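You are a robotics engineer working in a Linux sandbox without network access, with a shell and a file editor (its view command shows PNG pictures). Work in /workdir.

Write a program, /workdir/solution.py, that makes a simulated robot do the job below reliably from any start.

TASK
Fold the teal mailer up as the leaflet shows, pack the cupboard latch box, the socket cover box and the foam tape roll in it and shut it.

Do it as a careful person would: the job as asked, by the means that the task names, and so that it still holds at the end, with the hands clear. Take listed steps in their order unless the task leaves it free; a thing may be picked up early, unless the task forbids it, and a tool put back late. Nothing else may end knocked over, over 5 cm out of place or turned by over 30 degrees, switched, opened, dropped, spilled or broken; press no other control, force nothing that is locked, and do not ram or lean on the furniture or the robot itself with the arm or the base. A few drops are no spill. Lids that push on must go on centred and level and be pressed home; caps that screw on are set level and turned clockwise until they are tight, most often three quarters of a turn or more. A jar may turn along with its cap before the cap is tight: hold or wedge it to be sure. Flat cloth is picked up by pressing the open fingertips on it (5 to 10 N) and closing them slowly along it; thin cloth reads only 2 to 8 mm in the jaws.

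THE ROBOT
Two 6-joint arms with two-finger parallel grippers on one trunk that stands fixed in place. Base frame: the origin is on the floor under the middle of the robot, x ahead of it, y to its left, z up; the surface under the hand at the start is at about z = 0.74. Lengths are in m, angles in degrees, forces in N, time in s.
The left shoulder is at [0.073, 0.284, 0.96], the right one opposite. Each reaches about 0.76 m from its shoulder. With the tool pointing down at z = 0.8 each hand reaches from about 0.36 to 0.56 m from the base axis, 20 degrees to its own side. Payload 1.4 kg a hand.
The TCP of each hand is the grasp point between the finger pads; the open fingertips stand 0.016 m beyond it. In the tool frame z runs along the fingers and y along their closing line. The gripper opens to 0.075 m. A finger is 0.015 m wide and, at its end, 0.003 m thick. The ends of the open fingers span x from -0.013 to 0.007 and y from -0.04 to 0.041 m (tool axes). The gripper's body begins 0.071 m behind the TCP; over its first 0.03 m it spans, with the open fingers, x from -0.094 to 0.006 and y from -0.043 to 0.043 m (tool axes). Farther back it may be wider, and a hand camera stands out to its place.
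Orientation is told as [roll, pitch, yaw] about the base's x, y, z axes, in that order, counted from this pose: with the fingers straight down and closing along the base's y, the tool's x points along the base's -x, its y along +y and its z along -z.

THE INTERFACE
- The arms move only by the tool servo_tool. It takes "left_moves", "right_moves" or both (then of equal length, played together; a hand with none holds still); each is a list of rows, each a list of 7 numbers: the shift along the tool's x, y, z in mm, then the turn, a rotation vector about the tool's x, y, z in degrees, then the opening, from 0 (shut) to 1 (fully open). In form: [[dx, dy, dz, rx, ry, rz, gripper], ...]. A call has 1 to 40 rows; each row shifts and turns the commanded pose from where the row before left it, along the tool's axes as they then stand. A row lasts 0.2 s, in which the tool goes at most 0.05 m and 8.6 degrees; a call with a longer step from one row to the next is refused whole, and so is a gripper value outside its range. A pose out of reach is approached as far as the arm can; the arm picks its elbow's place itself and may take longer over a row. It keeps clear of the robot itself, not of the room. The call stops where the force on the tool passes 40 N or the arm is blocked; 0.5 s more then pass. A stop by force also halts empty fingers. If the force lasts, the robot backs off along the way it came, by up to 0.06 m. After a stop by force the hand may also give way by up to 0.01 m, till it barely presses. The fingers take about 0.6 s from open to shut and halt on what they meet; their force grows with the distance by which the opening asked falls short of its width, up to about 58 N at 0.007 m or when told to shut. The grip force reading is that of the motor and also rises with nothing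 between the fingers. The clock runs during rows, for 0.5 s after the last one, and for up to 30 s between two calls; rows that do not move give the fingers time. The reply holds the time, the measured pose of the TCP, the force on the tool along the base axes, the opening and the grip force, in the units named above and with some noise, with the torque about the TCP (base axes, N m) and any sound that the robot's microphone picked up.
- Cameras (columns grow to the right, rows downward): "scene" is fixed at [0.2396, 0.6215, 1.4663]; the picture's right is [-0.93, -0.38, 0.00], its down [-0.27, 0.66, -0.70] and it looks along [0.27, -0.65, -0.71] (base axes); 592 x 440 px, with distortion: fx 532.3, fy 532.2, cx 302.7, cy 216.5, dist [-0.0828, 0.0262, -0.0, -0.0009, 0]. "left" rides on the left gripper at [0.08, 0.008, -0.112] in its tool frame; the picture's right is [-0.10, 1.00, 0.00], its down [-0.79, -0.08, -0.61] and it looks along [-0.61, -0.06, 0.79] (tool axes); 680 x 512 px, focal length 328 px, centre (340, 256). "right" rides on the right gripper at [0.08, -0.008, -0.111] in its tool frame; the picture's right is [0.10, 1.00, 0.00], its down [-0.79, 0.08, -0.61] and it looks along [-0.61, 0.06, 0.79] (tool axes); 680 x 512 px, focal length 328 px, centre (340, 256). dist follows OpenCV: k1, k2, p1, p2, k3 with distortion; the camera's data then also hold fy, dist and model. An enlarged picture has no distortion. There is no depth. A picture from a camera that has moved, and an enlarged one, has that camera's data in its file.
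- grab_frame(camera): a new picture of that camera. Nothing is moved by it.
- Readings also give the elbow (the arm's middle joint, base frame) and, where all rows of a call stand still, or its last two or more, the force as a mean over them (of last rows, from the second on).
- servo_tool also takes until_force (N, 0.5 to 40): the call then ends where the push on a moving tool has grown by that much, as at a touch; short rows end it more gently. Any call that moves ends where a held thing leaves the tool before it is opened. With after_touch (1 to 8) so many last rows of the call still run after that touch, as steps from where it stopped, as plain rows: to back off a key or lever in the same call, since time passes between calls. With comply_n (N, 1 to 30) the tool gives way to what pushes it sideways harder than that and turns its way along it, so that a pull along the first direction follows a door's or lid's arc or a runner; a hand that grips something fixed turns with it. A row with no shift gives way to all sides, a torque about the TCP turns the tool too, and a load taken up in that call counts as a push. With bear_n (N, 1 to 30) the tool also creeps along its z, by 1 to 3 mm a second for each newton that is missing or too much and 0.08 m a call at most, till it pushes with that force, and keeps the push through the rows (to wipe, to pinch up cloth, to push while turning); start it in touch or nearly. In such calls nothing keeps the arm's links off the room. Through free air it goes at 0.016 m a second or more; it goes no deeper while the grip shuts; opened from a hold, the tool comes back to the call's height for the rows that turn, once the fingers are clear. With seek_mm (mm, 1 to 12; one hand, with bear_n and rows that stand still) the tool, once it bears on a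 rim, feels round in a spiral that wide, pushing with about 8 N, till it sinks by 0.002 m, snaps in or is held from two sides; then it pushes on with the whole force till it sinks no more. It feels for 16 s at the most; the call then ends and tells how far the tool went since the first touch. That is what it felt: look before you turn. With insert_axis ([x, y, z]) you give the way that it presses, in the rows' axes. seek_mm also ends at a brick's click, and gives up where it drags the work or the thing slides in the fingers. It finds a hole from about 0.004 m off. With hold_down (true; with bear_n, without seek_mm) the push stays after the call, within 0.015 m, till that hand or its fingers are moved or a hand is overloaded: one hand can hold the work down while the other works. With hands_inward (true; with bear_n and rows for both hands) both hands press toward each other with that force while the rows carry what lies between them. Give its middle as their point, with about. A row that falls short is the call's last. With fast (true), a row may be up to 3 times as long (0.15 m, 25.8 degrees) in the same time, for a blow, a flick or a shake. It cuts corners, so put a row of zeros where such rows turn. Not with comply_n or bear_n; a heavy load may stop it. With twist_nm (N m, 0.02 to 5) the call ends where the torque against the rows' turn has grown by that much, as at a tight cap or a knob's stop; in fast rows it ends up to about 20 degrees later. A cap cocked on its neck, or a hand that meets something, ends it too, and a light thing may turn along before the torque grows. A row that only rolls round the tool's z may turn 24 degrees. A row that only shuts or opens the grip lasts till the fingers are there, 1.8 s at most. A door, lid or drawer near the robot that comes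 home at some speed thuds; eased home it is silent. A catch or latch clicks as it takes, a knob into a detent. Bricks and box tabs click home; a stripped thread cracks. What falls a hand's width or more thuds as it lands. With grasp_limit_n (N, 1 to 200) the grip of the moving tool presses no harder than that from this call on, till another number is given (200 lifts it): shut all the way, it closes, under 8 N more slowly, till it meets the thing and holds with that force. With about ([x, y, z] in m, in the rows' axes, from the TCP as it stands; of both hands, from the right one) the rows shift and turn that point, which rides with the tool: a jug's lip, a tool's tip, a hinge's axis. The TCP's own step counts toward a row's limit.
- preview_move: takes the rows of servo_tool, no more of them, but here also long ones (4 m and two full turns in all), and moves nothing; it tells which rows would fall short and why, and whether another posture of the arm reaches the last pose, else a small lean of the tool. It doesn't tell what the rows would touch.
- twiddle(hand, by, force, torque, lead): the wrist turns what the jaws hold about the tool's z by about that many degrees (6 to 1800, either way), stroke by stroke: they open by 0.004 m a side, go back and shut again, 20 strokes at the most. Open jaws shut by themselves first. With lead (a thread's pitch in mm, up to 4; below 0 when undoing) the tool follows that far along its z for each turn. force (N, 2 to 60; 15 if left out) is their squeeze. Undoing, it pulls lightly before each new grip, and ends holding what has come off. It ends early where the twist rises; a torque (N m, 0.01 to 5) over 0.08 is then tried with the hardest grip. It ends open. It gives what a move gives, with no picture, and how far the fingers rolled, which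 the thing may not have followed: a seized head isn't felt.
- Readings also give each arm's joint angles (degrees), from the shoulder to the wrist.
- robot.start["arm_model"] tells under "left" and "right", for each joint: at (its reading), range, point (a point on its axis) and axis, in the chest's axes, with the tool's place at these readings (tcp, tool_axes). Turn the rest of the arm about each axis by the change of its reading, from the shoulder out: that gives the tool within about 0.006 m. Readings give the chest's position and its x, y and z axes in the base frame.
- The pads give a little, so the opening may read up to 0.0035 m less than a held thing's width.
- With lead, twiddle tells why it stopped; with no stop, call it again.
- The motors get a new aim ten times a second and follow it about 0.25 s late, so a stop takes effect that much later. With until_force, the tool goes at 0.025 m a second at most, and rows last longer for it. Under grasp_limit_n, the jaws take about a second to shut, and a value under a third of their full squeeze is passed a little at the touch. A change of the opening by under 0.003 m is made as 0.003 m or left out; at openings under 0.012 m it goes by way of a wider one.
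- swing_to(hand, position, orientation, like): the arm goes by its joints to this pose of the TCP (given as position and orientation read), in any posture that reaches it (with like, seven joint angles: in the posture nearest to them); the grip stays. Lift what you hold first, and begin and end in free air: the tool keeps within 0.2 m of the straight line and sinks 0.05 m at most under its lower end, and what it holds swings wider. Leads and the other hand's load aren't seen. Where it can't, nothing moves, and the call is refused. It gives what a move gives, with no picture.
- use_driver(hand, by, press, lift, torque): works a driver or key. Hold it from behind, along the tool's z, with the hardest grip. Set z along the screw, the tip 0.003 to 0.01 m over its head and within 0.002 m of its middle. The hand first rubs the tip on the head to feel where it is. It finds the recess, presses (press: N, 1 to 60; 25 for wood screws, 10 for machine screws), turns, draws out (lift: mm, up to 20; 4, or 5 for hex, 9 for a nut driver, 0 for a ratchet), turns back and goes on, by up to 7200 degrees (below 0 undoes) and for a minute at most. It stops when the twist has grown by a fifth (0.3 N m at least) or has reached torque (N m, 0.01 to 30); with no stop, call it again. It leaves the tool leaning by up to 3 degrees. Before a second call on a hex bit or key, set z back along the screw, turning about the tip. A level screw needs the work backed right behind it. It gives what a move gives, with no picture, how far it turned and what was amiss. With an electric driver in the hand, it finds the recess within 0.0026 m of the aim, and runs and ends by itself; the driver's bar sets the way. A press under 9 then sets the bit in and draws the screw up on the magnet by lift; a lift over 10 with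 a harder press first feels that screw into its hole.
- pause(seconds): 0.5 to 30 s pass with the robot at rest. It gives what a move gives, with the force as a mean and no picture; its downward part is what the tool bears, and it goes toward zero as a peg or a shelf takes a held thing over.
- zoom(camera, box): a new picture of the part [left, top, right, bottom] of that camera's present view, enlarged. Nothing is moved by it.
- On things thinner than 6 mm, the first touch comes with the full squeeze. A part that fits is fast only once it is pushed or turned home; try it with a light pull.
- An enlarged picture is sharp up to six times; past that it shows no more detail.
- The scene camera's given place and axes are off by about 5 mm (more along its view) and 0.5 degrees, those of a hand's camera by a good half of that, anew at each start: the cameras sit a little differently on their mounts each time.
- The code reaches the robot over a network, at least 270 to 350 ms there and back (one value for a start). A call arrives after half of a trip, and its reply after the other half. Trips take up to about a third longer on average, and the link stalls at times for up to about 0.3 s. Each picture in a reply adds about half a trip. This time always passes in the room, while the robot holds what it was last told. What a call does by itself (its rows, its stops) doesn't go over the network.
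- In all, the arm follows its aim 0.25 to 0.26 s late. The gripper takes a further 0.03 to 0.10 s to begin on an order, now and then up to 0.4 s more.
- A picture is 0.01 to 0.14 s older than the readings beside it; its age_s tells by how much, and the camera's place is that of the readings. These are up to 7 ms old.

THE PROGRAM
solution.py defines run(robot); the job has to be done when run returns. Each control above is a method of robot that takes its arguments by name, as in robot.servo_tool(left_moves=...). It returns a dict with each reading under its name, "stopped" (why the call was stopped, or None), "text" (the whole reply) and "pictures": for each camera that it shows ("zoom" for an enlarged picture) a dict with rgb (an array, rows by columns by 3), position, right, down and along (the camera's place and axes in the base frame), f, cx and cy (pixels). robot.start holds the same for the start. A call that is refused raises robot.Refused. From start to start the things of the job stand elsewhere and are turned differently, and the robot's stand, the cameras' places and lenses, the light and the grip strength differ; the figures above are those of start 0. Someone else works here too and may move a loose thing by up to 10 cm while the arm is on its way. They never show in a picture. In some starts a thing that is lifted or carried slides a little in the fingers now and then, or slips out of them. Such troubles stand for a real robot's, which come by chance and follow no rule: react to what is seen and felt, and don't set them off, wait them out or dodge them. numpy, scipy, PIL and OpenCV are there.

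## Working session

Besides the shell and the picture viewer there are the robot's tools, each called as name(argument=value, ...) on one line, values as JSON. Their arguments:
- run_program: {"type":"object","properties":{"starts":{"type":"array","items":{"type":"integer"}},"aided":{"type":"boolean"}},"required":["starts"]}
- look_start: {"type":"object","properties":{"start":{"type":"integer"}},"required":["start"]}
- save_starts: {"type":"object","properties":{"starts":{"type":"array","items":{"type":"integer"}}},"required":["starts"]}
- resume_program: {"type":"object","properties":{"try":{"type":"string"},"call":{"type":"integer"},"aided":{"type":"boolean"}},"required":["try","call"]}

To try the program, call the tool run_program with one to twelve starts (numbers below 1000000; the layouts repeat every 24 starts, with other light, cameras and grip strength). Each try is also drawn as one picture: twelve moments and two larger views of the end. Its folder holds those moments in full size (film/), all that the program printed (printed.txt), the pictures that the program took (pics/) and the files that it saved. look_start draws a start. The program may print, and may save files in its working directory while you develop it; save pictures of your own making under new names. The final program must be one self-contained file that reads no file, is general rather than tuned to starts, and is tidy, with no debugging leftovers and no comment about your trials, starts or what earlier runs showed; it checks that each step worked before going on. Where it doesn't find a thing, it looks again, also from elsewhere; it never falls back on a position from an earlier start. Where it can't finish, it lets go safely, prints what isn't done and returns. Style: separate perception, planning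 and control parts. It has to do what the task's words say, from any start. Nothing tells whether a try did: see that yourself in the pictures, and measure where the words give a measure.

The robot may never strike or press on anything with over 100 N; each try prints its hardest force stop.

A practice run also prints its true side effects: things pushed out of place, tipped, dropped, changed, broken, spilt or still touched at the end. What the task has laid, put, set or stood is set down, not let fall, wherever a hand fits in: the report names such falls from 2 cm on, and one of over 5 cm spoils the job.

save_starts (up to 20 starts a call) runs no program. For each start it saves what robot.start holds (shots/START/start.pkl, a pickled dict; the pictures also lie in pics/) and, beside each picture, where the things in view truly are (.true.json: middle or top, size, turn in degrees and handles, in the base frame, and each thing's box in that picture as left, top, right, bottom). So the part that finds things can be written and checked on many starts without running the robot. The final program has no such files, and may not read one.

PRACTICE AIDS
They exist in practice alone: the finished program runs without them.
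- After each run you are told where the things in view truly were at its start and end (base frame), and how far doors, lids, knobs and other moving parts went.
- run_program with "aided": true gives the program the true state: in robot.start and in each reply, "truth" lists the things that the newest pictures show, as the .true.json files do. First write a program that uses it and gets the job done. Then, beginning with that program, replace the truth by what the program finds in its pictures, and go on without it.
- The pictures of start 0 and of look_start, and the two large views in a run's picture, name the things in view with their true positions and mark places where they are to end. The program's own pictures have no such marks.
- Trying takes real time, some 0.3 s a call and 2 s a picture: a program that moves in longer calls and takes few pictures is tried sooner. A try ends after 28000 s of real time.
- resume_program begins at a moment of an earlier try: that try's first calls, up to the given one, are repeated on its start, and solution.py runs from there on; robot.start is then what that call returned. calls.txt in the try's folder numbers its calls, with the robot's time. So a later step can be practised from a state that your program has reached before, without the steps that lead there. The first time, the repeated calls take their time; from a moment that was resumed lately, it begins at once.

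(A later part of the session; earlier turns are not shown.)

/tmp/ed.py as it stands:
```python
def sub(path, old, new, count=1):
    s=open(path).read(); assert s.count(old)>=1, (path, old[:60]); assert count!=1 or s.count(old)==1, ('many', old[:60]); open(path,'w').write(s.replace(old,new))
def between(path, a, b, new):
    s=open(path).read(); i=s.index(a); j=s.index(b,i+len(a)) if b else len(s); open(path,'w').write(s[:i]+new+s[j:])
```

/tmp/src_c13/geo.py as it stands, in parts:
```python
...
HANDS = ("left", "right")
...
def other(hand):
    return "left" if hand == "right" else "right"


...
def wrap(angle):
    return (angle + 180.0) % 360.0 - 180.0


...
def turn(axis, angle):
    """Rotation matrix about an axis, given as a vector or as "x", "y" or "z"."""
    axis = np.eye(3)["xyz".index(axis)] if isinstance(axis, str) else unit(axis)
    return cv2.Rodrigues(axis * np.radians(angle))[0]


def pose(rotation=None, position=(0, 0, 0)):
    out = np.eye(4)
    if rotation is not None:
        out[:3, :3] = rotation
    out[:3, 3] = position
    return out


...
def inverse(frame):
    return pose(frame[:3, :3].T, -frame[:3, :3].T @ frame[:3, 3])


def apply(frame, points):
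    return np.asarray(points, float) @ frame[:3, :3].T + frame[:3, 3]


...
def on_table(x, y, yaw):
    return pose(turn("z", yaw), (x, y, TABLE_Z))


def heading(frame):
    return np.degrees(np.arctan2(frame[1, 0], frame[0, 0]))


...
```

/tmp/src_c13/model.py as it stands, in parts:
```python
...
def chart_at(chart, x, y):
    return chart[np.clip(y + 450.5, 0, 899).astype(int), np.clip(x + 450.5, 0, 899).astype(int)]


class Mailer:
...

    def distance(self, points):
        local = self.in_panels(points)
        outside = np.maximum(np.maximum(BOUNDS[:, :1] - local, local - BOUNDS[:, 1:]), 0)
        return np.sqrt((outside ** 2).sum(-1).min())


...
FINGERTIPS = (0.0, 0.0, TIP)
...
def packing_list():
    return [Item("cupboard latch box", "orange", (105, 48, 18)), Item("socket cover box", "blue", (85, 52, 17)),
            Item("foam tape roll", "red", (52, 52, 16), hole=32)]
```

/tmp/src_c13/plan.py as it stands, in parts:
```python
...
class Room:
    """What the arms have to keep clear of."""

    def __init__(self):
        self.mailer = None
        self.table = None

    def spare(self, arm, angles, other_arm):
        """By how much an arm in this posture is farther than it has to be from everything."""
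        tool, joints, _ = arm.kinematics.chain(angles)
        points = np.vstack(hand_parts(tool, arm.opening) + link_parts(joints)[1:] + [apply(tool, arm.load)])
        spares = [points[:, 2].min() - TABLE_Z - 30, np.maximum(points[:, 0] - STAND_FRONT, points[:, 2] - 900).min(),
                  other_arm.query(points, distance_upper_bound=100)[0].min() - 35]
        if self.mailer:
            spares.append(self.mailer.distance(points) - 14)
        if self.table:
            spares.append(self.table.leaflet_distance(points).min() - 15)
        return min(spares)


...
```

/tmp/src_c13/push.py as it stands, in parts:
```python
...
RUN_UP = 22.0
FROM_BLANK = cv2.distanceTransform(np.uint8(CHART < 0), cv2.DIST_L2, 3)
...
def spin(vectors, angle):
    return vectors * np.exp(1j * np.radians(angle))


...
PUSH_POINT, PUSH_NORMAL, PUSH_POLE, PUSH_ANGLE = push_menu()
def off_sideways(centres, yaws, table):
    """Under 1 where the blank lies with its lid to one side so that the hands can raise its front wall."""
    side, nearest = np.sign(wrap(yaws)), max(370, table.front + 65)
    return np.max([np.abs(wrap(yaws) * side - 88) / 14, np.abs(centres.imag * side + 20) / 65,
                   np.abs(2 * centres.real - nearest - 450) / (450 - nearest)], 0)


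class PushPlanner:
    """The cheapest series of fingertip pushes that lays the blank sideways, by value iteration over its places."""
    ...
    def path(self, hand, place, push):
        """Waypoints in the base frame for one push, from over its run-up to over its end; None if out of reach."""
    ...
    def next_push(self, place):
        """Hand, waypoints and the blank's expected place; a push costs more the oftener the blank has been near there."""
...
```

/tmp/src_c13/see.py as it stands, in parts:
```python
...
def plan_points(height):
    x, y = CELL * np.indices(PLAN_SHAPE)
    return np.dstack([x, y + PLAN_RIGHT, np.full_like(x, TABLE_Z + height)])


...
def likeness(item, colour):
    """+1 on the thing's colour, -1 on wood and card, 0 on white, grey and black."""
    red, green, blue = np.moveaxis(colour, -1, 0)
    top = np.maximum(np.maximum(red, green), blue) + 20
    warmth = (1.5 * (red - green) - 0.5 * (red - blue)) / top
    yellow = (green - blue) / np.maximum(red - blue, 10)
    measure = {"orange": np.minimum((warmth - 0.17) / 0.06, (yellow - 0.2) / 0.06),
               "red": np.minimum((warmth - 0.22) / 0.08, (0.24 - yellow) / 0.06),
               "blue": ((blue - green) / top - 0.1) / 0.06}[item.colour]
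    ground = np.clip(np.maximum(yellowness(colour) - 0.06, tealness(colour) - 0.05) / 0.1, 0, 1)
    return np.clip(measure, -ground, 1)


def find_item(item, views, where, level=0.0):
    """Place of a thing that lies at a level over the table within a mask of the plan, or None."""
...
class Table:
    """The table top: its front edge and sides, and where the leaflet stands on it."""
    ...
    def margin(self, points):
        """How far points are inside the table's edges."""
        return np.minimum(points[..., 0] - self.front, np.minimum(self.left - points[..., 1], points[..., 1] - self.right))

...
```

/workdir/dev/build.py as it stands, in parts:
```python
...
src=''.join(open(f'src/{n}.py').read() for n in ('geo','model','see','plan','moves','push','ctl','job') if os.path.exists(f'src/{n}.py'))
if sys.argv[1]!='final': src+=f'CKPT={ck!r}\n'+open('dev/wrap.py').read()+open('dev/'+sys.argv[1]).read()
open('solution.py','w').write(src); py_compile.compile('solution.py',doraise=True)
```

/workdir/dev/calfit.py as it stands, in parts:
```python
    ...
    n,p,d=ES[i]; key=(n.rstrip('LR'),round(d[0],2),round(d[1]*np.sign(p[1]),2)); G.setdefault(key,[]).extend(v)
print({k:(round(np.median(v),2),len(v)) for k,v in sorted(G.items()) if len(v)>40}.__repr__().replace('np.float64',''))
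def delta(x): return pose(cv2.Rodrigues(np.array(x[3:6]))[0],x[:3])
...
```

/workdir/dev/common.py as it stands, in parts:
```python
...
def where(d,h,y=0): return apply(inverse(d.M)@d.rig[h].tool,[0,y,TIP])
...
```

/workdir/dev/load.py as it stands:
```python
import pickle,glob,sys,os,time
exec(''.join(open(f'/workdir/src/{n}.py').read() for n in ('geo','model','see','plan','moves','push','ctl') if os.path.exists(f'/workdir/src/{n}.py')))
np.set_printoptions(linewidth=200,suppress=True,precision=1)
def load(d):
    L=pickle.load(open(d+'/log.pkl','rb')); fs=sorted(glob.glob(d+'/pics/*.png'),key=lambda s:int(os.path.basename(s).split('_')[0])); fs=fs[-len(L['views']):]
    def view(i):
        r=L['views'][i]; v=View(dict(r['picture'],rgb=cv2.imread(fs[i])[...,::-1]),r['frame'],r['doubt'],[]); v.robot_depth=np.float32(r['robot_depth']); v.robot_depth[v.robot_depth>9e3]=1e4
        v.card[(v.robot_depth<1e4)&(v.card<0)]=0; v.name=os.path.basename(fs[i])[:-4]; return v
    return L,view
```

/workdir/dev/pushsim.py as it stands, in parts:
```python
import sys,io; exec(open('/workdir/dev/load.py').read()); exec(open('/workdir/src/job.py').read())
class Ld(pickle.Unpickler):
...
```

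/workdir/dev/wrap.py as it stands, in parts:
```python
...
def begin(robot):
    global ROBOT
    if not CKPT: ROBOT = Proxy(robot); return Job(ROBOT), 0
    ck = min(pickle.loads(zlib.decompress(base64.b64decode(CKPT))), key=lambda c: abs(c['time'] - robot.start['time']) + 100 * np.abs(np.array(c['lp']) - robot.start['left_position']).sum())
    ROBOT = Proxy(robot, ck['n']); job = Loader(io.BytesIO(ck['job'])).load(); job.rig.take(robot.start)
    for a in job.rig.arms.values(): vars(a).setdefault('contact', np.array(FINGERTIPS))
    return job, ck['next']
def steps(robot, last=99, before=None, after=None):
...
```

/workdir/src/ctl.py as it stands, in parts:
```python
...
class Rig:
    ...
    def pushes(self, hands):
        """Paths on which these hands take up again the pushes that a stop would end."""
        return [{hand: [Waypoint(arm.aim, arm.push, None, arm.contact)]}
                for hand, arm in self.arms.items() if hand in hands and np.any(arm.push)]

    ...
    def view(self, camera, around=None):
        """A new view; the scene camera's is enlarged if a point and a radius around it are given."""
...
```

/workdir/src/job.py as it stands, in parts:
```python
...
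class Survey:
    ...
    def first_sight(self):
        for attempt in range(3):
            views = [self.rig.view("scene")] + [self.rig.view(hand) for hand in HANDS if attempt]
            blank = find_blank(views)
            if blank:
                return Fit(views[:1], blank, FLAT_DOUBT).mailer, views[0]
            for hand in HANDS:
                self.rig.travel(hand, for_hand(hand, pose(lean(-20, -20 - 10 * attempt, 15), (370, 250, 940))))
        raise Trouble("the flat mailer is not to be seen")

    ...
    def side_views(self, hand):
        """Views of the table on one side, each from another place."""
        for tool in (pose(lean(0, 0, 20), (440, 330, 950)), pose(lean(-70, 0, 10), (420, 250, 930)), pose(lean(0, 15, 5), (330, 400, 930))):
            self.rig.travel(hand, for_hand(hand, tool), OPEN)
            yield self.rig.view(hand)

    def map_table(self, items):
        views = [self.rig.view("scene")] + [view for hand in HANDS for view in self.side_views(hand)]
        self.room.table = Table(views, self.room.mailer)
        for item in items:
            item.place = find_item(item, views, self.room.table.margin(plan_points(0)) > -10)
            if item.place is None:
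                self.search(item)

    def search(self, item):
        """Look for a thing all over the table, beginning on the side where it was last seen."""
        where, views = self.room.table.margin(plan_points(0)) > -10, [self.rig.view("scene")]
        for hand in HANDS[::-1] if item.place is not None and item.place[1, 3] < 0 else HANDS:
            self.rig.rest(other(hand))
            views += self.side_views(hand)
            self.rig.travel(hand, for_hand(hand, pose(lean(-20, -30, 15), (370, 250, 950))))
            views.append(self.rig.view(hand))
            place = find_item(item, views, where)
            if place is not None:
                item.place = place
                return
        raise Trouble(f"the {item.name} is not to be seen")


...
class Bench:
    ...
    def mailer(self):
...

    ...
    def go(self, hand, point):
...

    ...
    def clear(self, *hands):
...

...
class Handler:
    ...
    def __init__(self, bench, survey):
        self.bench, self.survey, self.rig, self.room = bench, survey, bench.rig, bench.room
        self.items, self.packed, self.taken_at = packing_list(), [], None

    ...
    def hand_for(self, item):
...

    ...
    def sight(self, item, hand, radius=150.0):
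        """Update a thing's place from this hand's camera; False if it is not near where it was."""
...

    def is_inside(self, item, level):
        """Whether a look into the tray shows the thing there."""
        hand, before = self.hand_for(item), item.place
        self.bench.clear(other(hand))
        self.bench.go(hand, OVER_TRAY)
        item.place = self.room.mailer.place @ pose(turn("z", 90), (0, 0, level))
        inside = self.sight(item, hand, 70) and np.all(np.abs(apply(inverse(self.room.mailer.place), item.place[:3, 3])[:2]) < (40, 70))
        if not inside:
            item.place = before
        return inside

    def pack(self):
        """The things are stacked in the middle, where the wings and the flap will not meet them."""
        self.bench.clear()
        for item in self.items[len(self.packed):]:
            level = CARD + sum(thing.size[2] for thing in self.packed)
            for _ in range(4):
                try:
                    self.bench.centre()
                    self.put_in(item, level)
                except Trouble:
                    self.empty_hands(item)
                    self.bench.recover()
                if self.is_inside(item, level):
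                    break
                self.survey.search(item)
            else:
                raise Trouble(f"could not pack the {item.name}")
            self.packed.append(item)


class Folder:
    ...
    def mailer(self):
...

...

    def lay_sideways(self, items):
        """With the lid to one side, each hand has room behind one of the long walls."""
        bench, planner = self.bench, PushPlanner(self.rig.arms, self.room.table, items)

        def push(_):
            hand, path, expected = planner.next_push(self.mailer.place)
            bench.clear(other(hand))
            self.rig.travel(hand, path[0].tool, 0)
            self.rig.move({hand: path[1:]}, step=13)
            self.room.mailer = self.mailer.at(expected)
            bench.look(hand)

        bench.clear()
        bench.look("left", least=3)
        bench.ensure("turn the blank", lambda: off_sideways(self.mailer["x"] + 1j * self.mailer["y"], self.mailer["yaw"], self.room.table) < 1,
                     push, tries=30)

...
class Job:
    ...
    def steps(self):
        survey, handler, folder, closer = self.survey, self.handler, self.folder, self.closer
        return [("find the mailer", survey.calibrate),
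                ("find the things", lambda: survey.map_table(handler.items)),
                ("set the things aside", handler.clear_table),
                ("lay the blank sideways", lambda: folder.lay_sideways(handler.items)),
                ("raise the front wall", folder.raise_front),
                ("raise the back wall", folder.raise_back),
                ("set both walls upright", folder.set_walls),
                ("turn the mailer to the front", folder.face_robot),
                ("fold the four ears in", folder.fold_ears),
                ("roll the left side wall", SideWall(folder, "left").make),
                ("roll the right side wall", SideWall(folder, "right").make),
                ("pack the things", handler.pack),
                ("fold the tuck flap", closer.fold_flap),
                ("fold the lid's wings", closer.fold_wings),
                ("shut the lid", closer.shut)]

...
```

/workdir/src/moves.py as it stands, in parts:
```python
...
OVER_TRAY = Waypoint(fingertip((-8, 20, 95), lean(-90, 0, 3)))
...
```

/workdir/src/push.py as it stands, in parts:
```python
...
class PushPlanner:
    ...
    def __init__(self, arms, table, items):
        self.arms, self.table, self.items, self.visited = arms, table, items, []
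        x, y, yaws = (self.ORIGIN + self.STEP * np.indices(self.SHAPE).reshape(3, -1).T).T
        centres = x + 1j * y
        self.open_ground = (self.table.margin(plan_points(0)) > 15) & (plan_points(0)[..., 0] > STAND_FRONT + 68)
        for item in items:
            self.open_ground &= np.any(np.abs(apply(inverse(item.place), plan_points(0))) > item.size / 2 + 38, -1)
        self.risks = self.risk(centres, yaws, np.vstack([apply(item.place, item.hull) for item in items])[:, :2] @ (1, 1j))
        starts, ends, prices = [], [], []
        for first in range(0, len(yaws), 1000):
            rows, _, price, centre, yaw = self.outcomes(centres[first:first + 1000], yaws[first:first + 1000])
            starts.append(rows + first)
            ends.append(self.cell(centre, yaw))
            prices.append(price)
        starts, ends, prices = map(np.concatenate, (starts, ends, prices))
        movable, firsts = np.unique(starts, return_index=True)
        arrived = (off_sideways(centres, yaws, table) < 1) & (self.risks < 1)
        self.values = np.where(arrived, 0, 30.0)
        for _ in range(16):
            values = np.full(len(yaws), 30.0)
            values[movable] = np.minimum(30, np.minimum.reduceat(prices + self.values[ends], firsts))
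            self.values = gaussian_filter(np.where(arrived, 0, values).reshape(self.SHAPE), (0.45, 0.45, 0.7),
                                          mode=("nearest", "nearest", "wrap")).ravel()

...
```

```bash
cd /workdir; cat > /tmp/e.py <<'E'
exec(open('/tmp/ed.py').read())
sub('src/see.py','''    top = np.maximum(np.maximum(red, green), blue) + 20
    warmth = (1.5 * (red - green) - 0.5 * (red - blue)) / top
''','''    top = np.maximum(np.maximum(red, green), blue)
    warmth = (1.5 * (red - green) - 0.5 * (red - blue)) / (top + 6)
''')
sub('src/see.py','(warmth - 0.17) / 0.06, (yellow','(warmth - 0.155) / 0.07, (yellow')
sub('src/see.py','"red": np.minimum((warmth - 0.22) / 0.08','"red": np.minimum((warmth - 0.23) / 0.08')
sub('src/see.py','((blue - green) / top - 0.1)','((blue - green) / (top + 20) - 0.1)')
sub('src/plan.py','''        self.mailer = None
        self.table = None
''','''        self.mailer, self.table, self.items = None, None, packing_list()
''')
sub('src/plan.py','''    """What the arms have to keep clear of."""''','''    """What is known to stand around the robot."""''')
sub('src/job.py','''    def map_table(self, items):
        views = [self.rig.view("scene")] + [view for hand in HANDS for view in self.side_views(hand)]
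        self.room.table = Table(views, self.room.mailer)
        for item in items:
            item.place = find_item(item, views, self.room.table.margin(plan_points(0)) > -10)
            if item.place is None:
                self.search(item)
''','''    def ground_for(self, item):
        """Plan of the table without the places of the other things."""
        ground = self.room.table.margin(plan_points(0)) > -10
        for thing in self.room.items:
            if thing is not item and thing.place is not None:
                ground &= ~thing.covers(plan_points(0), 10)
        return ground

    def map_table(self):
        views = [self.rig.view("scene")] + [view for hand in HANDS for view in self.side_views(hand)]
        self.room.table = Table(views, self.room.mailer)
        for item in self.room.items[::-1]:
            item.place = find_item(item, views, self.ground_for(item))
            if item.place is None:
                self.search(item)
''')
sub('src/job.py','''        where, views = self.room.table.margin(plan_points(0)) > -10, [self.rig.view("scene")]
''','''        views = [self.rig.view("scene")]
''')
sub('src/job.py','place = find_item(item, views, where)','place = find_item(item, views, self.ground_for(item))')
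sub('src/model.py','''    def distance(self, points):
        local = apply(inverse(self.place), points) - (0, 0, self.size[2] / 2)
''','''    def covers(self, points, margin):
        """Whether points lie within a margin of the thing, seen from above."""
        return np.all(np.abs(apply(inverse(self.place), points)[..., :2]) < self.size[:2] / 2 + margin, -1)

    def distance(self, points):
        local = apply(inverse(self.place), points) - (0, 0, self.size[2] / 2)
''')
sub('src/push.py','self.open_ground &= np.any(np.abs(apply(inverse(item.place), plan_points(0))) > item.size / 2 + 38, -1)','self.open_ground &= ~item.covers(plan_points(0), 38)')
sub('src/job.py','self.items, self.packed, self.taken_at = packing_list(), [], None','self.items, self.packed, self.taken_at = self.room.items, [], None')
between('src/job.py','    def is_inside(self, item, level):','    def pack(self):','''    def is_inside(self, item, level):
        """Whether a look into the tray, with either hand's camera, shows the thing there."""
        first, before, tray = self.hand_for(item), item.place, self.room.mailer.place
        for hand in (first, other(first)):
            self.bench.clear(other(hand))
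            self.bench.go(hand, OVER_TRAY)
            item.place = tray @ pose(turn("z", 90), (0, 0, level))
            if self.sight(item, hand, 70) and np.all(np.abs(apply(inverse(tray), item.place[:3, 3])[:2]) < (40, 70)):
                return True
        item.place = before
        return False

''')
sub('src/job.py','def lay_sideways(self, items):','def lay_sideways(self):')
sub('src/job.py','PushPlanner(self.rig.arms, self.room.table, items)','PushPlanner(self.rig.arms, self.room.table, self.room.items)')
sub('src/job.py','lambda: survey.map_table(handler.items)','survey.map_table')
sub('src/job.py','lambda: folder.lay_sideways(handler.items)','folder.lay_sideways')
sub('dev/wrap.py',"    return job, ck['next']","    vars(job.rig.room).setdefault('items', job.handler.items)\n    return job, ck['next']")
E
cat /tmp/ed.py; python3 /tmp/e.py; grep -n "def is_inside" -B3 -A16 src/job.py; grep -n "items" dev/mock.py
```

```text
def sub(path, old, new, count=1):
    s=open(path).read(); assert s.count(old)>=1, (path, old[:60]); assert count!=1 or s.count(old)==1, ('many', old[:60]); open(path,'w').write(s.replace(old,new))
def between(path, a, b, new):
    s=open(path).read(); i=s.index(a); j=s.index(b,i+len(a)) if b else len(s); open(path,'w').write(s[:i]+new+s[j:])
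436-        self.release(hand, item.size[1] + 8)
437-        bench.play({hand: [lowering[1]] + way_in[:0:-1]}, step=15)
438-
439:    def is_inside(self, item, level):
440-        """Whether a look into the tray, with either hand's camera, shows the thing there."""
441-        first, before, tray = self.hand_for(item), item.place, self.room.mailer.place
442-        for hand in (first, other(first)):
443-            self.bench.clear(other(hand))
444-            self.bench.go(hand, OVER_TRAY)
445-            item.place = tray @ pose(turn("z", 90), (0, 0, level))
446-            if self.sight(item, hand, 70) and np.all(np.abs(apply(inverse(tray), item.place[:3, 3])[:2]) < (40, 70)):
447-                return True
448-        item.place = before
449-        return False
450-
451-    def pack(self):
452-        """The things are stacked in the middle, where the wings and the flap will not meet them."""
453-        self.bench.clear()
454-        for item in self.items[len(self.packed):]:
455-            level = CARD + sum(thing.size[2] for thing in self.packed)
3:M=types.ModuleType('sol'); sys.modules['sol']=M; G=M.__dict__; G['MOCK']=True; exec(compile(open('solution.py').read(),'solution.py','exec'),G); globals().update({k:v for k,v in G.items() if not k.startswith('__')})
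21:        for h,m in R.items():
30:    B=np.vstack(hand_parts(T,opening)[2:]); items=[i.distance(P) for i in job.handler.items if i.place is not None and G['STEP'] not in(2,11) and i.place[2,3]<741]
31:    for k,v,lim in (('arms',cKDTree(Q).query(P)[0].min(),15),(f'J{m.argmin()+1}',m.min(),3),('elbow',q[2],25),('miss',-gap(T,goal)[0],-2),('stand',np.maximum(P[:,0]-165,P[:,2]-900).min(),0),('body',B[:,2].min()-740,8),('item',min(items+[99]),12)):
39:    for i in job.handler.items: t=m.T[i.name]; i.place=on_table(t['centre'][0]*1000,t['centre'][1]*1000,t['yaw'])
49:    for st in map(int,args): low.clear(); G['CKPT']=''; print('start',st); G['run'](Mock(st)); print('  ',' '.join(f'{k[0]}{k[1]}:{k[2]}={v}' for k,v in low.items()))
```

```bash
cd /workdir; for s in 34 36; do echo s$s; sed -n '/== 11/,/== 12/p' runs/070_start$s/log.txt | cut -c1-190; done
```

```text
s34
968 == 11 pack the things
970 sight v126 cupboa True [386. 488.] 0 err [-2.  2.] 0 z 0.749
973 sight v127 cupboa True [386. 488.] 0 err [-2.  2.] -1 z 0.749
978   grip left 47.6
986 look#43 n590 l2 0.2s [404.   2.  -1.] 
1000 sight v130 cupboa True [404.  -6.] 92 err [ 2. -2.] 2 z 0.752
1004 sight v131 socket True [ 506. -473.] 2 err [ 2. -3.] 2 z 0.748
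1006 sight v132 socket True [ 506. -473.] 2 err [ 2. -3.] 2 z 0.748
1012   grip right 50.8
1021 sight v133 socket True [ 506. -474.] 0 err [ 2. -4.] 1 z 0.748
1021 TROUBLE 619 the socket cover box is out of reach
1035 look#44 n631 l3 0.3s [402.   2.   1.]  ERR RT=10 RI=-10
1045 sight v137 socket False [402.   2.] 91 err [-102.  472.] -88 z 0.748
1073 sight v143 socket True [ 504. -475.] 0 err [ 0. -5.] 1 z 0.748
1076 sight v144 socket True [ 506. -473.] 2 err [ 2. -3.] 3 z 0.748
1081   grip right 51.2
1089 look#45 n662 r2 0.2s [404.   0.   0.]  ERR RT=10 RI=-10
1102 sight v147 socket True [403.   4.] 90 err [2. 2.] 2 z 0.769
1111 sight v148 foam t True [ 384. -489.] 0 err [ 2. -3.] 0 z 0.748
1113 sight v149 foam t True [ 382. -489.] 0 err [ 0. -3.] 0 z 0.748
1119   grip right 51.2
1134 look#46 n691 r4 3.3s [404.   0.   0.]  ERR RT=10 RI=-10
1147 sight v154 foam t True [408.  -2.] 0 err [ 2. -2.] 0 z 0.786
1149 CK 12 702
1149 == 12 fold the tuck flap
s36
1163 == 11 pack the things
1181 sight v163 cupboa True [412. 490.] 0 err [-6.  2.] -2 z 0.749
1184 sight v164 cupboa True [414. 490.] 0 err [-4.  2.] -1 z 0.749
1189   grip left 47.5
1197 look#65 n714 l2 0.2s [410.   7.  -1.] 
1210 sight v167 cupboa True [411.   6.] 90 err [ 1. -2.] 0 z 0.752
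1214 sight v168 socket True [ 458. -469.] 157 err [-1. -6.] 1 z 0.748
1216 sight v169 socket True [ 460. -469.] 158 err [ 1. -6.] 2 z 0.748
1221   grip right 50.5
1235 look#66 n741 r2 0.2s [413.   5.   1.]  ERR RT=9 RI=-8 front=5
1248 sight v172 socket True [416.  11.] 88 err [5. 3.] 0 z 0.769
1257 sight v173 foam t True [ 386. -552.] 0 err [ 2. -7.] 0 z 0.748
1260 sight v174 foam t True [ 385. -552.] 0 err [ 1. -7.] 0 z 0.748
1265   grip right 50.5
1270   ~ 764 stopped in row 5 (right hand): the held thing left the tool; the commanded pose is now the measured one
1270 TROUBLE 764 stopped in row 5 (right hand): the held thing left the tool
1275   anchor 768 r True [3.7 0.3] -> [3.1 0.5] False
1275 look#67 n771 l3 0.2s [408.   8.   1.]  ERR RT=9 RI=-8 x=-5
1283 sight v178 foam t False [408.   8.] 91 err [-14. 434.] 0 z 0.748
1308 sight v184 foam t True [ 422. -434.] 0 err [ 0. -8.] 0 z 0.748
1311 sight v185 foam t True [ 423. -433.] 0 err [ 1. -7.] 0 z 0.748
1316   grip right 50.5
1323 look#68 n802 r2 0.2s [414.   6.   0.]  ERR RT=9 RI=-8 front=11
1336 sight v188 foam t True [416.  10.] 0 err [3. 2.] 0 z 0.786
1338 CK 12 813
1338 == 12 fold the tuck flap
```

```bash
cd /workdir; cat > /tmp/t6.py <<'E'
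exec(open('/workdir/dev/load.py').read())
L=pickle.load(open('/workdir/runs/070_start28/log.pkl','rb'))
prev=None
for l in L['looks']:
    if l['step']!=3: continue
    if prev is not None: print(l['hand'][0],prev.round(),'exp',(l['guess'][:3]-prev).round(),'got',(l['estimate'][:3]-prev).round())
    prev=l['estimate'][:3]
E
python3 /tmp/t6.py | head -40; for d in runs/06[6-9]_* runs/070_*; do [ -f $d/log.txt ] && echo -n "$(basename $d | sed s/_start/:/)=$(sed -n '/== 3/,/== 4/p' $d/log.txt | grep -c look#) "; done
```

```text
r [485.  88. -61.] exp [ -8.  51. -24.] got [  3.  48. -20.]
l [488. 136. -81.] exp [ -17. -104.   31.] got [ 10. -82.  20.]
r [498.  54. -61.] exp [ -8.  51. -24.] got [ -3.  53. -20.]
l [494. 106. -81.] exp [ -17. -104.   31.] got [  7. -84.  22.]
r [501.  22. -59.] exp [ -8.  73. -34.] got [ -0.  72. -29.]
l [501.  95. -88.] exp [ -29. -101.   31.] got [ -3. -86.  22.]
r [498.   9. -66.] exp [ -7. -30.  14.] got [  6. -24.  11.]
r [504. -15. -54.] exp [-14.  50. -24.] got [ -8.  50. -20.]
r [495.  35. -74.] exp [-13. -53.  23.] got [  8. -46.  18.]
r [504. -11. -56.] exp [-11.  72. -34.] got [ -3.  72. -30.]
r [501.  61. -86.] exp [-28. -60.  31.] got [  1. -52.  24.]
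r [503.   9. -62.] exp [ -7.  51. -24.] got [  1.  50. -20.]
r [503.  59. -82.] exp [-24. -61.  31.] got [  4. -53.  24.]
r [507.   6. -58.] exp [ -9.  72. -34.] got [ -2.  73. -29.]
l [505.  79. -88.] exp [ -30. -133.   27.] got [  -4. -112.   20.]
r [502. -34. -68.] exp [ -7. -35.  15.] got [  5. -28.  12.]
r [507. -62. -56.] exp [-12.  72. -34.] got [ -4.  73. -30.]
l [503.  11. -86.] exp [ -26. -102.   31.] got [  5. -80.  20.]
r [509. -69. -66.] exp [ -8. -46.  22.] got [  3. -44.  18.]
r [ 511. -113.  -49.] exp [-21.  70. -34.] got [-13.  73. -30.]
r [499. -40. -79.] exp [-17. -52.  23.] got [  5. -46.  18.]
r [504. -86. -61.] exp [ -5.  73. -34.] got [  3.  72. -30.]
l [507. -14. -91.] exp [-34. -70.  33.] got [ -5. -59.  23.]
r [501. -72. -68.] exp [ -9. -46.  22.] got [  7. -37.  19.]
r [ 509. -109.  -49.] exp [-20.  70. -34.] got [ -9.  73. -31.]
r [500. -36. -81.] exp [-21. -75.  33.] got [  7. -67.  28.]
r [ 507. -102.  -53.] exp [-15.  71. -34.] got [ -5.  73. -31.]
l [502. -29. -84.] exp [-25. -73.  33.] got [  3. -60.  23.]
r [505. -88. -61.] exp [ -8.  51. -24.] got [ -3.  54. -21.]
r [502. -34. -82.] exp [-23. -74.  33.] got [  5. -68.  28.]
l [ 508. -102.  -54.] exp [0. 0. 0.] got [ 1.  1. -0.]
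l [ 508. -101.  -54.] exp [0. 0. 0.] got [-0.  0. -0.]
r [ 508. -101.  -54.] exp [-13.  72. -34.] got [ -7.  73. -30.]
l [501. -28. -85.] exp [-26. -73.  33.] got [  2. -58.  23.]
r [504. -86. -62.] exp [ -4.  73. -34.] got [  1.  74. -29.]
l [504. -12. -91.] exp [-34. -70.  33.] got [ -4. -60.  23.]
l [501. -71. -68.] exp [0. 0. 0.] got [  4. -19.  11.]
r [505. -91. -57.] exp [-10.  72. -34.] got [ -5.  72. -31.]
l [500. -19. -87.] exp [-29. -72.  33.] got [ -3. -60.  23.]
r [497. -79. -64.] exp [ -6. -30.  14.] got [  7. -20.  12.]
066:0=5 066:10=5 066:12=21 066:17=8 066:2=7 066:22=4 066:4=6 066:9=5 067:0=5 067:1=6 067:10=5 067:12=24 067:14=0 067:17=9 067:2=6 067:20=6 067:22=4 067:4=11 067:6=7 067:9=6 068:0=5 068:11=9 068:13=9 068:14=14 068:15=8 068:18=7 068:3=8 068:5=9 068:7=5 068:8=35 069:0=5 069:11=11 069:13=10 069:15=7 069:16=5 069:19=7 069:21=10 069:23=7 069:3=9 069:5=7 069:7=5 069:8=10 070:25=6 070:26=7 070:28=63 070:30=10 070:33=6 070:34=5 070:36=28 070:38=13 070:41=14 070:42=7 070:44=5 070:46=4 
```

```bash
cd /workdir; cat > dev/pushdata.py <<'E'
exec(open('/workdir/dev/load.py').read())
D=[]
for d in sorted(glob.glob('/workdir/runs/06[5-9]*')+glob.glob('/workdir/runs/070*')):
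    if not os.path.exists(d+'/log.pkl'): continue
    L=pickle.load(open(d+'/log.pkl','rb')); prev=None
    for l in L['looks']:
        if l['step']!=3: continue
        if prev is not None:
            P=on_table(*prev); rel=lambda v:(lambda M:np.array([M[0,3],M[1,3],heading(M)]))(inverse(P)@on_table(*v[:3]))
            e=rel(l['guess']); g=rel(l['estimate'])
            c=PUSH_POLE-spin(PUSH_POLE,PUSH_ANGLE); err=np.abs(c-(e[0]+1j*e[1]))+np.abs(wrap(PUSH_ANGLE-e[2]))
            k=err.argmin()
            if err[k]<.01: D.append(dict(d=d[14:],k=k,point=PUSH_POINT[k],normal=PUSH_NORMAL[k],pole=PUSH_POLE[k],angle=PUSH_ANGLE[k],exp=e,got=g,place=prev,hand=l['hand']))
        prev=l['estimate'][:3]
pickle.dump(D,open('/tmp/pushes.pkl','wb')); print(len(D))
from collections import defaultdict
G=defaultdict(list)
for p in D:
    s=1 if p['point'].imag>0 else -1; m=np.array([1,s,s])
    G[(p['point'].real,abs(p['point'].imag),round(s*p['angle']),*(p['exp']*m)[:2].round())].append(p['got']*m)
for k,v in sorted(G.items()):
    if len(v)>=4: print(k[:2],'exp',np.array([k[3],k[4],k[2]]),len(v),'got',np.median(v,0).round(),'sd',np.std(v,0).round())
E
python3 dev/pushdata.py | sed 's/np.float64//g'
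```

```text
450
((-126.5), (30.0)) exp [ 91.  32. -19.] 4 got [ 79.  12. -15.] sd [2. 2. 1.]
((-126.5), (30.0)) exp [ 58.  24. -13.] 9 got [47.  9. -8.] sd [2. 3. 1.]
((-126.5), (30.0)) exp [34. 16. -7.] 5 got [22.  5. -4.] sd [2. 2. 0.]
((-126.5), (30.0)) exp [80.  2. -6.] 6 got [64. -1. -5.] sd [3. 1. 1.]
((-126.5), (30.0)) exp [23. -9.  2.] 4 got [ 9. -3.  0.] sd [3. 2. 0.]
((-126.5), (30.0)) exp [ 78. -27.   6.] 16 got [ 64. -13.   3.] sd [2. 2. 1.]
((-126.5), (80.0)) exp [100.  33. -31.] 7 got [ 84.   5. -22.] sd [3. 3. 1.]
((-126.5), (80.0)) exp [130.  -4. -26.] 5 got [112. -12. -22.] sd [1. 4. 0.]
((-126.5), (80.0)) exp [ 69.  29. -22.] 7 got [ 57.   6. -15.] sd [4. 1. 1.]
((-126.5), (80.0)) exp [ 92.   4. -18.] 7 got [ 77.  -5. -15.] sd [3. 2. 1.]
((-126.5), (80.0)) exp [ 44.  22. -14.] 6 got [37.  7. -9.] sd [2. 3. 1.]
((-126.5), (80.0)) exp [ 60.   6. -12.] 5 got [50. -0. -9.] sd [3. 4. 1.]
((-126.5), (80.0)) exp [25. 14. -8.] 6 got [18.  2. -4.] sd [1. 1. 0.]
((-126.5), (80.0)) exp [ 78. -24.  -4.] 25 got [ 64. -14.  -6.] sd [2. 1. 1.]
((-51.0), (185.0)) exp [ 71.  33. -33.] 10 got [ 60.   4. -23.] sd [4. 2. 2.]
((-51.0), (185.0)) exp [ 48.  27. -23.] 7 got [ 46.   6. -18.] sd [2. 2. 1.]
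((-51.0), (185.0)) exp [ 57.  -8. -22.] 5 got [ 51.  -6. -20.] sd [3. 2. 1.]
((-51.0), (185.0)) exp [ 30.  20. -15.] 7 got [22.  7. -9.] sd [2. 1. 1.]
((-51.0), (185.0)) exp [ 33.  11. -15.] 5 got [ 29.   4. -12.] sd [1. 1. 1.]
((-49.0), (224.0)) exp [ 62.  -7. -30.] 10 got [ 61.  -8. -27.] sd [1. 3. 1.]
((2.0), (244.0)) exp [ 22. -73.  -5.] 9 got [ 14. -61.  -3.] sd [3. 4. 1.]
((2.0), (244.0)) exp [  7. -21.  -1.] 11 got [-1. -9. -0.] sd [3. 4. 0.]
((51.0), (185.0)) exp [-10.  -2.   5.] 4 got [-5. -1.  2.] sd [1. 0. 1.]
((51.0), (185.0)) exp [-9. -8.  5.] 6 got [-4. -0.  1.] sd [1. 2. 1.]
((51.0), (185.0)) exp [-20.  -4.   9.] 4 got [-14.  -4.   7.] sd [1. 1. 0.]
((51.0), (185.0)) exp [-19. -11.   9.] 10 got [-14.  -5.   6.] sd [1. 1. 1.]
((51.0), (185.0)) exp [-18. -17.   9.] 6 got [-15.  -8.   6.] sd [2. 3. 1.]
((51.0), (185.0)) exp [-33.  -9.  16.] 5 got [-28. -14.  13.] sd [3. 2. 1.]
((51.0), (185.0)) exp [-29. -31.  16.] 6 got [-27. -20.  13.] sd [2. 3. 1.]
((51.0), (185.0)) exp [-49. -18.  24.] 12 got [-45. -24.  20.] sd [2. 1. 0.]
((51.0), (185.0)) exp [-41. -50.  24.] 9 got [-42. -37.  21.] sd [3. 2. 0.]
((51.0), (185.0)) exp [-66. -31.  34.] 20 got [-63. -37.  30.] sd [2. 2. 1.]
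((51.0), (185.0)) exp [-51. -75.  34.] 12 got [-58. -57.  31.] sd [2. 3. 1.]
((51.0), (185.0)) exp [-59. -54.  35.] 5 got [-63. -48.  31.] sd [1. 2. 1.]
((85.0), (141.0)) exp [ -7. -24.   1.] 18 got [-1. -9.  0.] sd [2. 2. 1.]
((85.0), (141.0)) exp [-14. -49.   2.] 5 got [ -5. -35.   1.] sd [2. 4. 1.]
((85.0), (141.0)) exp [-23. -84.   4.] 5 got [-14. -69.   1.] sd [1. 3. 1.]
((298.0), (5.0)) exp [-58.  -3. -11.] 4 got [-46.   1.  -6.] sd [1. 1. 0.]
((298.0), (5.0)) exp [-85.  -2.   1.] 4 got [-73.  -2.   1.] sd [1. 1. 1.]
((298.0), (42.0)) exp [-73. -13.  -7.] 7 got [-61.  -6.  -3.] sd [1. 2. 1.]
((298.0), (42.0)) exp [-72. -13.   8.] 11 got [-60. -11.   5.] sd [2. 1. 0.]
((298.0), (42.0)) exp [-25.  -1.   8.] 5 got [-18.  -1.   4.] sd [3. 1. 0.]
((298.0), (42.0)) exp [-42.  -4.  13.] 11 got [-30.  -5.   6.] sd [3. 1. 1.]
((298.0), (42.0)) exp [-63. -10.  20.] 12 got [-46.  -9.   8.] sd [10.  3.  2.]
((298.0), (42.0)) exp [-88. -20.  28.] 5 got [-45. -11.   8.] sd [9. 1. 2.]
```

```bash
cd /workdir; cat > /tmp/t7.py <<'E'
exec(open('/workdir/dev/load.py').read())
D=pickle.load(open('/tmp/pushes.pkl','rb'))
K=np.array([p['k'] for p in D]); got=np.array([p['got'] for p in D]); exp=np.array([p['exp'] for p in D])
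pt,nm,pole,ang=PUSH_POINT[K],PUSH_NORMAL[K],PUSH_POLE[K],PUSH_ANGLE[K]
length=np.abs(pt-pole)*np.radians(np.abs(ang)); way=1j*np.sign(ang)*(pt-pole); way/=abs(way)
force=(pole-57)*(np.sign(ang))/1j; force/=abs(force); fa=np.degrees(np.angle(force/nm))
def out(pole,ang): c=pole-spin(pole,ang); return np.c_[c.real,c.imag,ang]
def simple(v):
    cx,r,k,lag=v; f=spin(nm,k*fa); rate=(np.conj(pt-cx)*f).imag/r**2+1e-7; p=cx+1j*f/rate
    return out(p,np.degrees(np.sign(rate)*(length-lag)/abs(pt-p)))
def sim(v,n=24):
    cx,r,mu,lag=v; c=np.zeros(len(K),complex); th=np.zeros(len(K)); q=pt.copy()   # centre offset, angle, contact in blank frame
    for i in range(n):
        a=ang*(1-lag/length)*(i+1)/n; tgt=pole+spin(pt-pole,a)
        d=spin(tgt-c,-th)-q; l=q-cx; t=1j*l/r
        f=d-t*(np.conj(t)*d).real/(1+abs(t)**2)       # sticking force
        f=nm*np.exp(1j*np.clip(np.angle(f/nm),-mu,mu)); w=(np.conj(l)*f).imag/r**2; u=f+1j*w*l
        s=(np.conj(nm)*d).real/(np.conj(nm)*u).real
        q=q+d-s*u; c=c+spin(s*(f-1j*w*cx),th+np.degrees(s*w)/2); th=th+np.degrees(s*w)
    return np.c_[c.real,c.imag,th]
print('now',np.sqrt(((exp-got)**2).mean(0)),np.median(abs(exp-got),0))
for f,x0 in ((simple,(57,150,.5,13)),(sim,(57,150,.2,13))):
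    r=least_squares(lambda v:((f(v)-got)*(1,1,2.5)).ravel(),x0,loss='soft_l1',f_scale=4,diff_step=1e-3); e=f(r.x)-got
    print(f.__name__,[round(x,2) for x in r.x],np.sqrt((e**2).mean(0)),np.median(abs(e),0))
    for i in np.argsort(-np.abs(e*(1,1,2.5)).max(1))[:8]: print('  ',D[i]['d'],pt[i],round(fa[i]),round(length[i]),got[i].round(),f(r.x)[i].round())
E
python3 /tmp/t7.py
```

```text
now [11.3 12.3  5.1] [7.8 9.1 3.3]
simple [np.float64(44.88), np.float64(153.87), np.float64(0.77), np.float64(18.39)] [7.5 7.  2.9] [2.8 4.1 0.8]
   070_start36 (298-42j) 18 185 [-35.  10.  -6.] [-91.  14. -23.]
   070_start36 (298-42j) 18 185 [-42.  10.  -8.] [-91.  14. -23.]
   067_start17 (298-42j) 18 185 [-45.  11.  -7.] [-91.  14. -23.]
   066_start12 (298-42j) 18 185 [-49.  12.  -9.] [-91.  14. -23.]
   070_start33 (298-42j) 18 130 [-21.   6.  -4.] [-61.   5. -16.]
   068_start14 (188-146j) -18 185 [-5. 24. 14.] [ 5. 47. 29.]
   068_start11 (298-42j) 18 130 [-29.   5.  -5.] [-61.   5. -16.]
   070_start38 (188-146j) -18 185 [-7. 30. 16.] [ 5. 47. 29.]
sim [np.float64(44.24), np.float64(155.94), np.float64(0.17), np.float64(15.4)] [6.4 5.6 2.4] [2.3 3.7 0.8]
   070_start36 (298-42j) 18 185 [-35.  10.  -6.] [-87.  16. -21.]
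   070_start36 (298-42j) 18 185 [-42.  10.  -8.] [-87.  16. -21.]
   067_start17 (298-42j) 18 185 [-45.  11.  -7.] [-87.  16. -21.]
   070_start33 (298-42j) 18 130 [-21.   6.  -4.] [-60.   7. -14.]
   066_start12 (298-42j) 18 185 [-49.  12.  -9.] [-87.  16. -21.]
   068_start14 (188-146j) -18 185 [-5. 24. 14.] [ 0. 46. 28.]
   068_start11 (298-42j) 18 130 [-29.   5.  -5.] [-60.   7. -14.]
   070_start38 (188-146j) -18 185 [-7. 30. 16.] [ 0. 46. 28.]
```

```bash
cd /workdir; cp -r src /tmp/src_c14; cat > dev/pushsim.py <<'E'
"""simulate the push planner against the fitted sliding model: pushsim.py [k=v ...] RUNDIR..."""
import sys,io; exec(open('/workdir/dev/load.py').read()); exec(open('/workdir/src/job.py').read())
class Ld(pickle.Unpickler):
    def persistent_load(s,k): return None if k=='ROBOT' else globals().get(k) or type(k,(),{})
rng=np.random.default_rng(0)
def truth(place,path):
    cx,r,mu,lag=44.2+rng.normal(0,4),156+rng.normal(0,5),.17+rng.normal(0,.03),15.4+rng.normal(0,2.5)
    F=np.array([apply(inverse(place)@w.tool,FINGERTIPS)[:2]@(1,1j) for w in path[2:10]]); k=np.abs(PUSH_POINT-RUN_UP*PUSH_NORMAL-F[0]).argmin(); nm=PUSH_NORMAL[k]
    s=np.r_[0,np.cumsum(abs(np.diff(F)))]; t=np.arange(0,s[-1]-lag,2.); F=np.interp(t,s,F.real)+1j*np.interp(t,s,F.imag)
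    c=0;th=0;q=PUSH_POINT[k]
    for tgt in F:
        d=spin(tgt-c,-th)+4*nm-q
        if (np.conj(nm)*d).real<=0: continue
        p=q+3*nm
        if chart_at(FROM_BLANK,np.array([p.real]),np.array([p.imag]))[0]>5: break
        l=q-cx; t=1j*l/r; f=d-t*(np.conj(t)*d).real/(1+abs(t)**2); f=nm*np.exp(1j*np.clip(np.angle(f/nm),-mu,mu)); w=(np.conj(l)*f).imag/r**2; u=f+1j*w*l
        s=(np.conj(nm)*d).real/(np.conj(nm)*u).real; q=q+d-s*u; c=c+spin(s*(f-1j*w*cx),th+np.degrees(s*w)/2); th=th+np.degrees(s*w)
    return place@pose(turn('z',th+rng.normal(0,.7)),(c.real+rng.normal(0,2.5),c.imag+rng.normal(0,2.5),0))
tot=[]
for d in sys.argv[1:]:
    job=Ld(io.BytesIO(pickle.load(open(f'/workdir/runs/{d}/ck_3.pkl','rb'))['job'])).load(); room=job.rig.room
    t0=time.process_time(); pl=PushPlanner(job.rig.arms,room.table,job.handler.items); out=[]; t1=time.process_time()-t0
    for rep in range(int(os.environ.get('N',4))):
        pl.visited=[]; place=room.mailer.place@pose(turn('z',rng.normal(0,1)),(*rng.normal(0,3,2),0))
        for n in range(31):
            if off_sideways(place[0,3]+1j*place[1,3],heading(place),room.table)<1: break
            try: hand,path,exp=pl.next_push(place)
            except Trouble: n=99; break
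            place=truth(place,path)
            if os.environ.get('V'): print('  ',hand[0],np.r_[exp[:2,3],heading(exp)].round(),np.r_[place[:2,3],heading(place)].round())
        out.append(n)
    tot+=out; print(d,room.mailer.values[:3].round(),'front',round(room.table.front),out,f'{t1:.0f}s',flush=True)
print('mean',np.mean(np.minimum(tot,30)),'fails',sum(n>=30 for n in tot))
E
python3 - <<'E' > /tmp/layouts.txt
import glob,os
seen={}
for d in sorted(glob.glob('/workdir/runs/06[5-9]*')+glob.glob('/workdir/runs/070*')):
    if os.path.exists(d+'/ck_3.pkl'): seen[int(d.split('start')[1])%24]=os.path.basename(d)
print(' '.join(seen[k] for k in sorted(seen)))
E
cat /tmp/layouts.txt; time python3 dev/pushsim.py 070_start28 070_start36 069_start8 070_start38 070_start41
```

```text
069_start0 070_start25 070_start26 069_start3 070_start28 069_start5 070_start30 069_start7 069_start8 070_start33 070_start34 069_start11 070_start36 069_start13 070_start38 069_start15 069_start16 070_start41 070_start42 069_start19 070_start44 069_start21 070_start46 069_start23
070_start28 [488.  87. -61.] front 232 [5, 5, 5, 5] 3s
070_start36 [ 431. -124.    9.] front 332 [16, 16, 19, 15] 3s
069_start8 [339. -76. -23.] front 232 [11, 13, 11, 6] 4s
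070_start38 [ 277. -155.  -16.] front 184 [14, 10, 11, 10] 3s
070_start41 [ 455.  -13. -145.] front 188 [12, 12, 8, 15] 3s
mean 10.95 fails 0
real	0m28.518s
user	0m23.336s
sys	0m0.846s
```

```bash
cd /workdir; V=1 N=1 python3 dev/pushsim.py 070_start28; cat >> /tmp/t7.py <<'E'
print()
for i,p in enumerate(D):
    if p['d']=='070_start28' and i<len(D): print(p['hand'],pt[i],round(fa[i]),round(length[i]),p['place'].round(),got[i].round(),sim(r.x)[i].round())
E
python3 /tmp/t7.py | sed -n '21,34p'
```

```text
   r [488.  78. -57.] [486.  86. -60.]
   r [479. 159. -94.] [481. 157. -91.]
   l [453.  80. -85.] [468.  97. -88.]
   l [444.  18. -82.] [457.  32. -87.]
   l [434. -46. -82.] [448. -27. -85.]
070_start28 [488.  87. -61.] front 232 [5] 3s
mean 5.0 fails 0
right (51-185j) 18 130 [485.  88. -61.] [-41.  25. -20.] [-44.  16. -21.]
left (-126.5-80j) -18 185 [488. 136. -81.] [83. -3. 20.] [ 90. -15.  25.]
right (51-185j) 18 130 [498.  54. -61.] [-48.  23. -20.] [-44.  16. -21.]
left (-126.5-80j) -18 185 [494. 106. -81.] [84. -7. 22.] [ 90. -15.  25.]
right (51-185j) 18 185 [501.  22. -59.] [-62.  37. -29.] [-63.  29. -31.]
left (-126.5-80j) -18 185 [501.  95. -88.] [86. -7. 22.] [ 90. -15.  25.]
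right (-49-224j) -18 85 [498.   9. -66.] [24. -5. 11.] [ 21. -10.  11.]
right (51-185j) 18 130 [504. -15. -54.] [-46.  22. -20.] [-44.  16. -21.]
right (-51-185j) -18 130 [495.  35. -74.] [46. -4. 18.] [ 42. -15.  19.]
right (51-185j) 18 185 [504. -11. -56.] [-61.  38. -30.] [-63.  29. -31.]
right (-49-224j) -18 185 [501.  61. -86.] [52. -2. 24.] [ 52. -17.  27.]
right (51-185j) 18 130 [503.   9. -62.] [-44.  24. -20.] [-44.  16. -21.]
right (-49-224j) -18 185 [503.  59. -82.] [53. -3. 24.] [ 52. -17.  27.]
right (51-185j) 18 185 [507.   6. -58.] [-63.  37. -29.] [-63.  29. -31.]
```

```bash
cd /workdir; cat > /tmp/t8.py <<'E'
exec(open('/tmp/t7.py').read().split('def simple')[0])
ok=~(((abs(pt-(298+42j))<1)|(abs(pt-(298-42j))<1)|(abs(pt.real-188)<1))&(length>100))
yaw=np.array([p['place'][2] for p in D])
def sim(v,n=30):
    cx,r,mu,lag,lag2,ay,bx,by=v; c=np.zeros(len(K),complex); th=np.zeros(len(K)); q=pt.copy(); fh=nm.copy()
    for i in range(n):
        a=ang*(1-lag2/length)*(i+1)/n; tgt=pole+spin(pt-pole,a)
        d=spin(tgt-c,-th)-q; d0=(np.conj(nm)*d).real
        d=d-lag*fh
        l=q-cx; t=1j*l/r
        f=d-t*(np.conj(t)*d).real/(1+abs(t)**2)
        f=nm*np.exp(1j*np.clip(np.angle(f/nm),-mu,mu)); w=(np.conj(l)*f).imag/r**2; g=f.real+1j*ay*f.imag; u=g+1j*w*l
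        s=np.maximum(0,(np.conj(nm)*d).real/(np.conj(nm)*u).real); fh=np.where(s>0,.7*fh+.3*f,fh)
        slide=d-s*u; q=q+1j*nm*(np.conj(1j*nm)*slide).real; c=c+spin(s*(g-1j*w*cx),th+np.degrees(s*w)/2); th=th+np.degrees(s*w)
    c=c+spin(bx+1j*by,-yaw)*length/100
    return np.c_[c.real,c.imag,th]
x0=np.array((44,156,.17,8,7,1,0,0.))
for free in ([0,1,2,3,4],[0,1,2,3,4,5],[0,1,2,3,4,5,6,7]):
    def f(u): v=x0.copy(); v[free]=u; return sim(v)
    r=least_squares(lambda v:((f(v)-got)*(1,1,2.5))[ok].ravel(),x0[free]+.01,loss='soft_l1',f_scale=4,diff_step=1e-2); e=(f(r.x)-got)
    print([round(float(x),2) for x in r.x],np.sqrt((e[ok]**2).mean(0)),np.median(abs(e[ok]),0))
from collections import defaultdict
G=defaultdict(list)
for i in np.flatnonzero(ok):
    s=1 if pt[i].imag>0 else -1; G[(int(pt[i].real),int(abs(pt[i].imag)),int(round(s*fa[i])),round(length[i]))].append(np.r_[got[i],e[i]]*(1,s,s,1,s,s))
for k,v in sorted(G.items()):
    if len(v)>=5: print(k,len(v),np.median(v,0).round())
E
python3 /tmp/t8.py
```

```text
[39.18, 158.1, 0.18, 9.94, 3.77] [3.2 4.9 1.5] [2.  3.  0.7]
[40.13, 158.87, 0.19, 9.91, 3.92, 0.91] [3.2 4.8 1.5] [2.  3.1 0.7]
[36.68, 159.5, 0.2, 8.17, 5.82, 0.93, 1.81, -0.03] [3.4 4.4 1.5] [2.  2.9 0.7]
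(-126, 30, -18, 85) 16 [ 64. -13.   3.  -2.   2.  -1.]
(-126, 30, 0, 85) 6 [64. -1. -5.  3.  4. -0.]
(-126, 30, 18, 50) 5 [22.  5. -4.  1.  0.  0.]
(-126, 30, 18, 85) 9 [47.  9. -8. -0.  0.  0.]
(-126, 80, -18, 85) 25 [ 64. -14.  -6.  -0.   4.  -0.]
(-126, 80, 0, 85) 5 [50. -0. -9.  1.  4. -1.]
(-126, 80, 0, 130) 7 [ 77.  -5. -15.   4.   8.  -2.]
(-126, 80, 0, 185) 5 [112. -12. -22.   8.  12.  -2.]
(-126, 80, 18, 50) 6 [18.  2. -4.  0.  3. -1.]
(-126, 80, 18, 85) 6 [37.  7. -9. -1.  2. -1.]
(-126, 80, 18, 130) 7 [ 57.   6. -15.   1.   6.  -1.]
(-126, 80, 18, 185) 7 [ 84.   5. -22.   5.   5.  -3.]
(-51, 185, -18, 130) 5 [ 51.  -6. -20.   1.   5.   0.]
(-51, 185, 0, 85) 5 [ 29.   4. -12.   0.   2.  -0.]
(-51, 185, 18, 85) 7 [22.  7. -9.  6.  2. -3.]
(-51, 185, 18, 130) 7 [ 46.   6. -18.  -3.   5.  -1.]
(-51, 185, 18, 185) 10 [ 60.   4. -23.   4.   7.  -5.]
(-49, 224, -18, 185) 10 [ 61.  -8. -27.  -1.   7.  -1.]
(2, 244, 18, 25) 11 [-1. -9. -0.  3.  1. -0.]
(2, 244, 18, 85) 9 [ 14. -61.  -3.  -1.   2.  -0.]
(51, 185, -18, 85) 5 [-28. -14.  13.   1.   1.  -1.]
(51, 185, -18, 130) 12 [-45. -24.  20.   1.   1.   0.]
(51, 185, -18, 185) 20 [-63. -37.  30.  -0.   4.   0.]
(51, 185, 0, 50) 10 [-14.  -5.   6.  -1.   0.   0.]
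(51, 185, 0, 185) 5 [-63. -48.  31.   3.  -2.  -1.]
(51, 185, 18, 25) 6 [-4. -0.  1. -0. -1.  1.]
(51, 185, 18, 50) 6 [-15.  -8.   6.  -0.   2.  -0.]
(51, 185, 18, 85) 6 [-27. -20.  13.  -1.   2.  -1.]
(51, 185, 18, 130) 9 [-42. -37.  21.  -2.   5.  -0.]
(51, 185, 18, 185) 12 [-58. -57.  31.  -4.   4.  -1.]
(85, 141, -18, 25) 18 [-1. -9.  0.  0.  0. -1.]
(85, 141, -18, 50) 5 [ -5. -35.   1.  -1.   4.  -2.]
(85, 141, -18, 85) 5 [-14. -69.   1.   1.   5.  -2.]
(298, 42, -18, 50) 5 [-18.  -1.   4.   2.   0.  -1.]
(298, 42, -18, 85) 11 [-30.  -5.   6.  -4.   2.   2.]
(298, 42, 0, 85) 11 [-60. -11.   5.  -1.   6.   1.]
(298, 42, 18, 85) 7 [-61.  -6.  -3.   3.   1.   0.]
```

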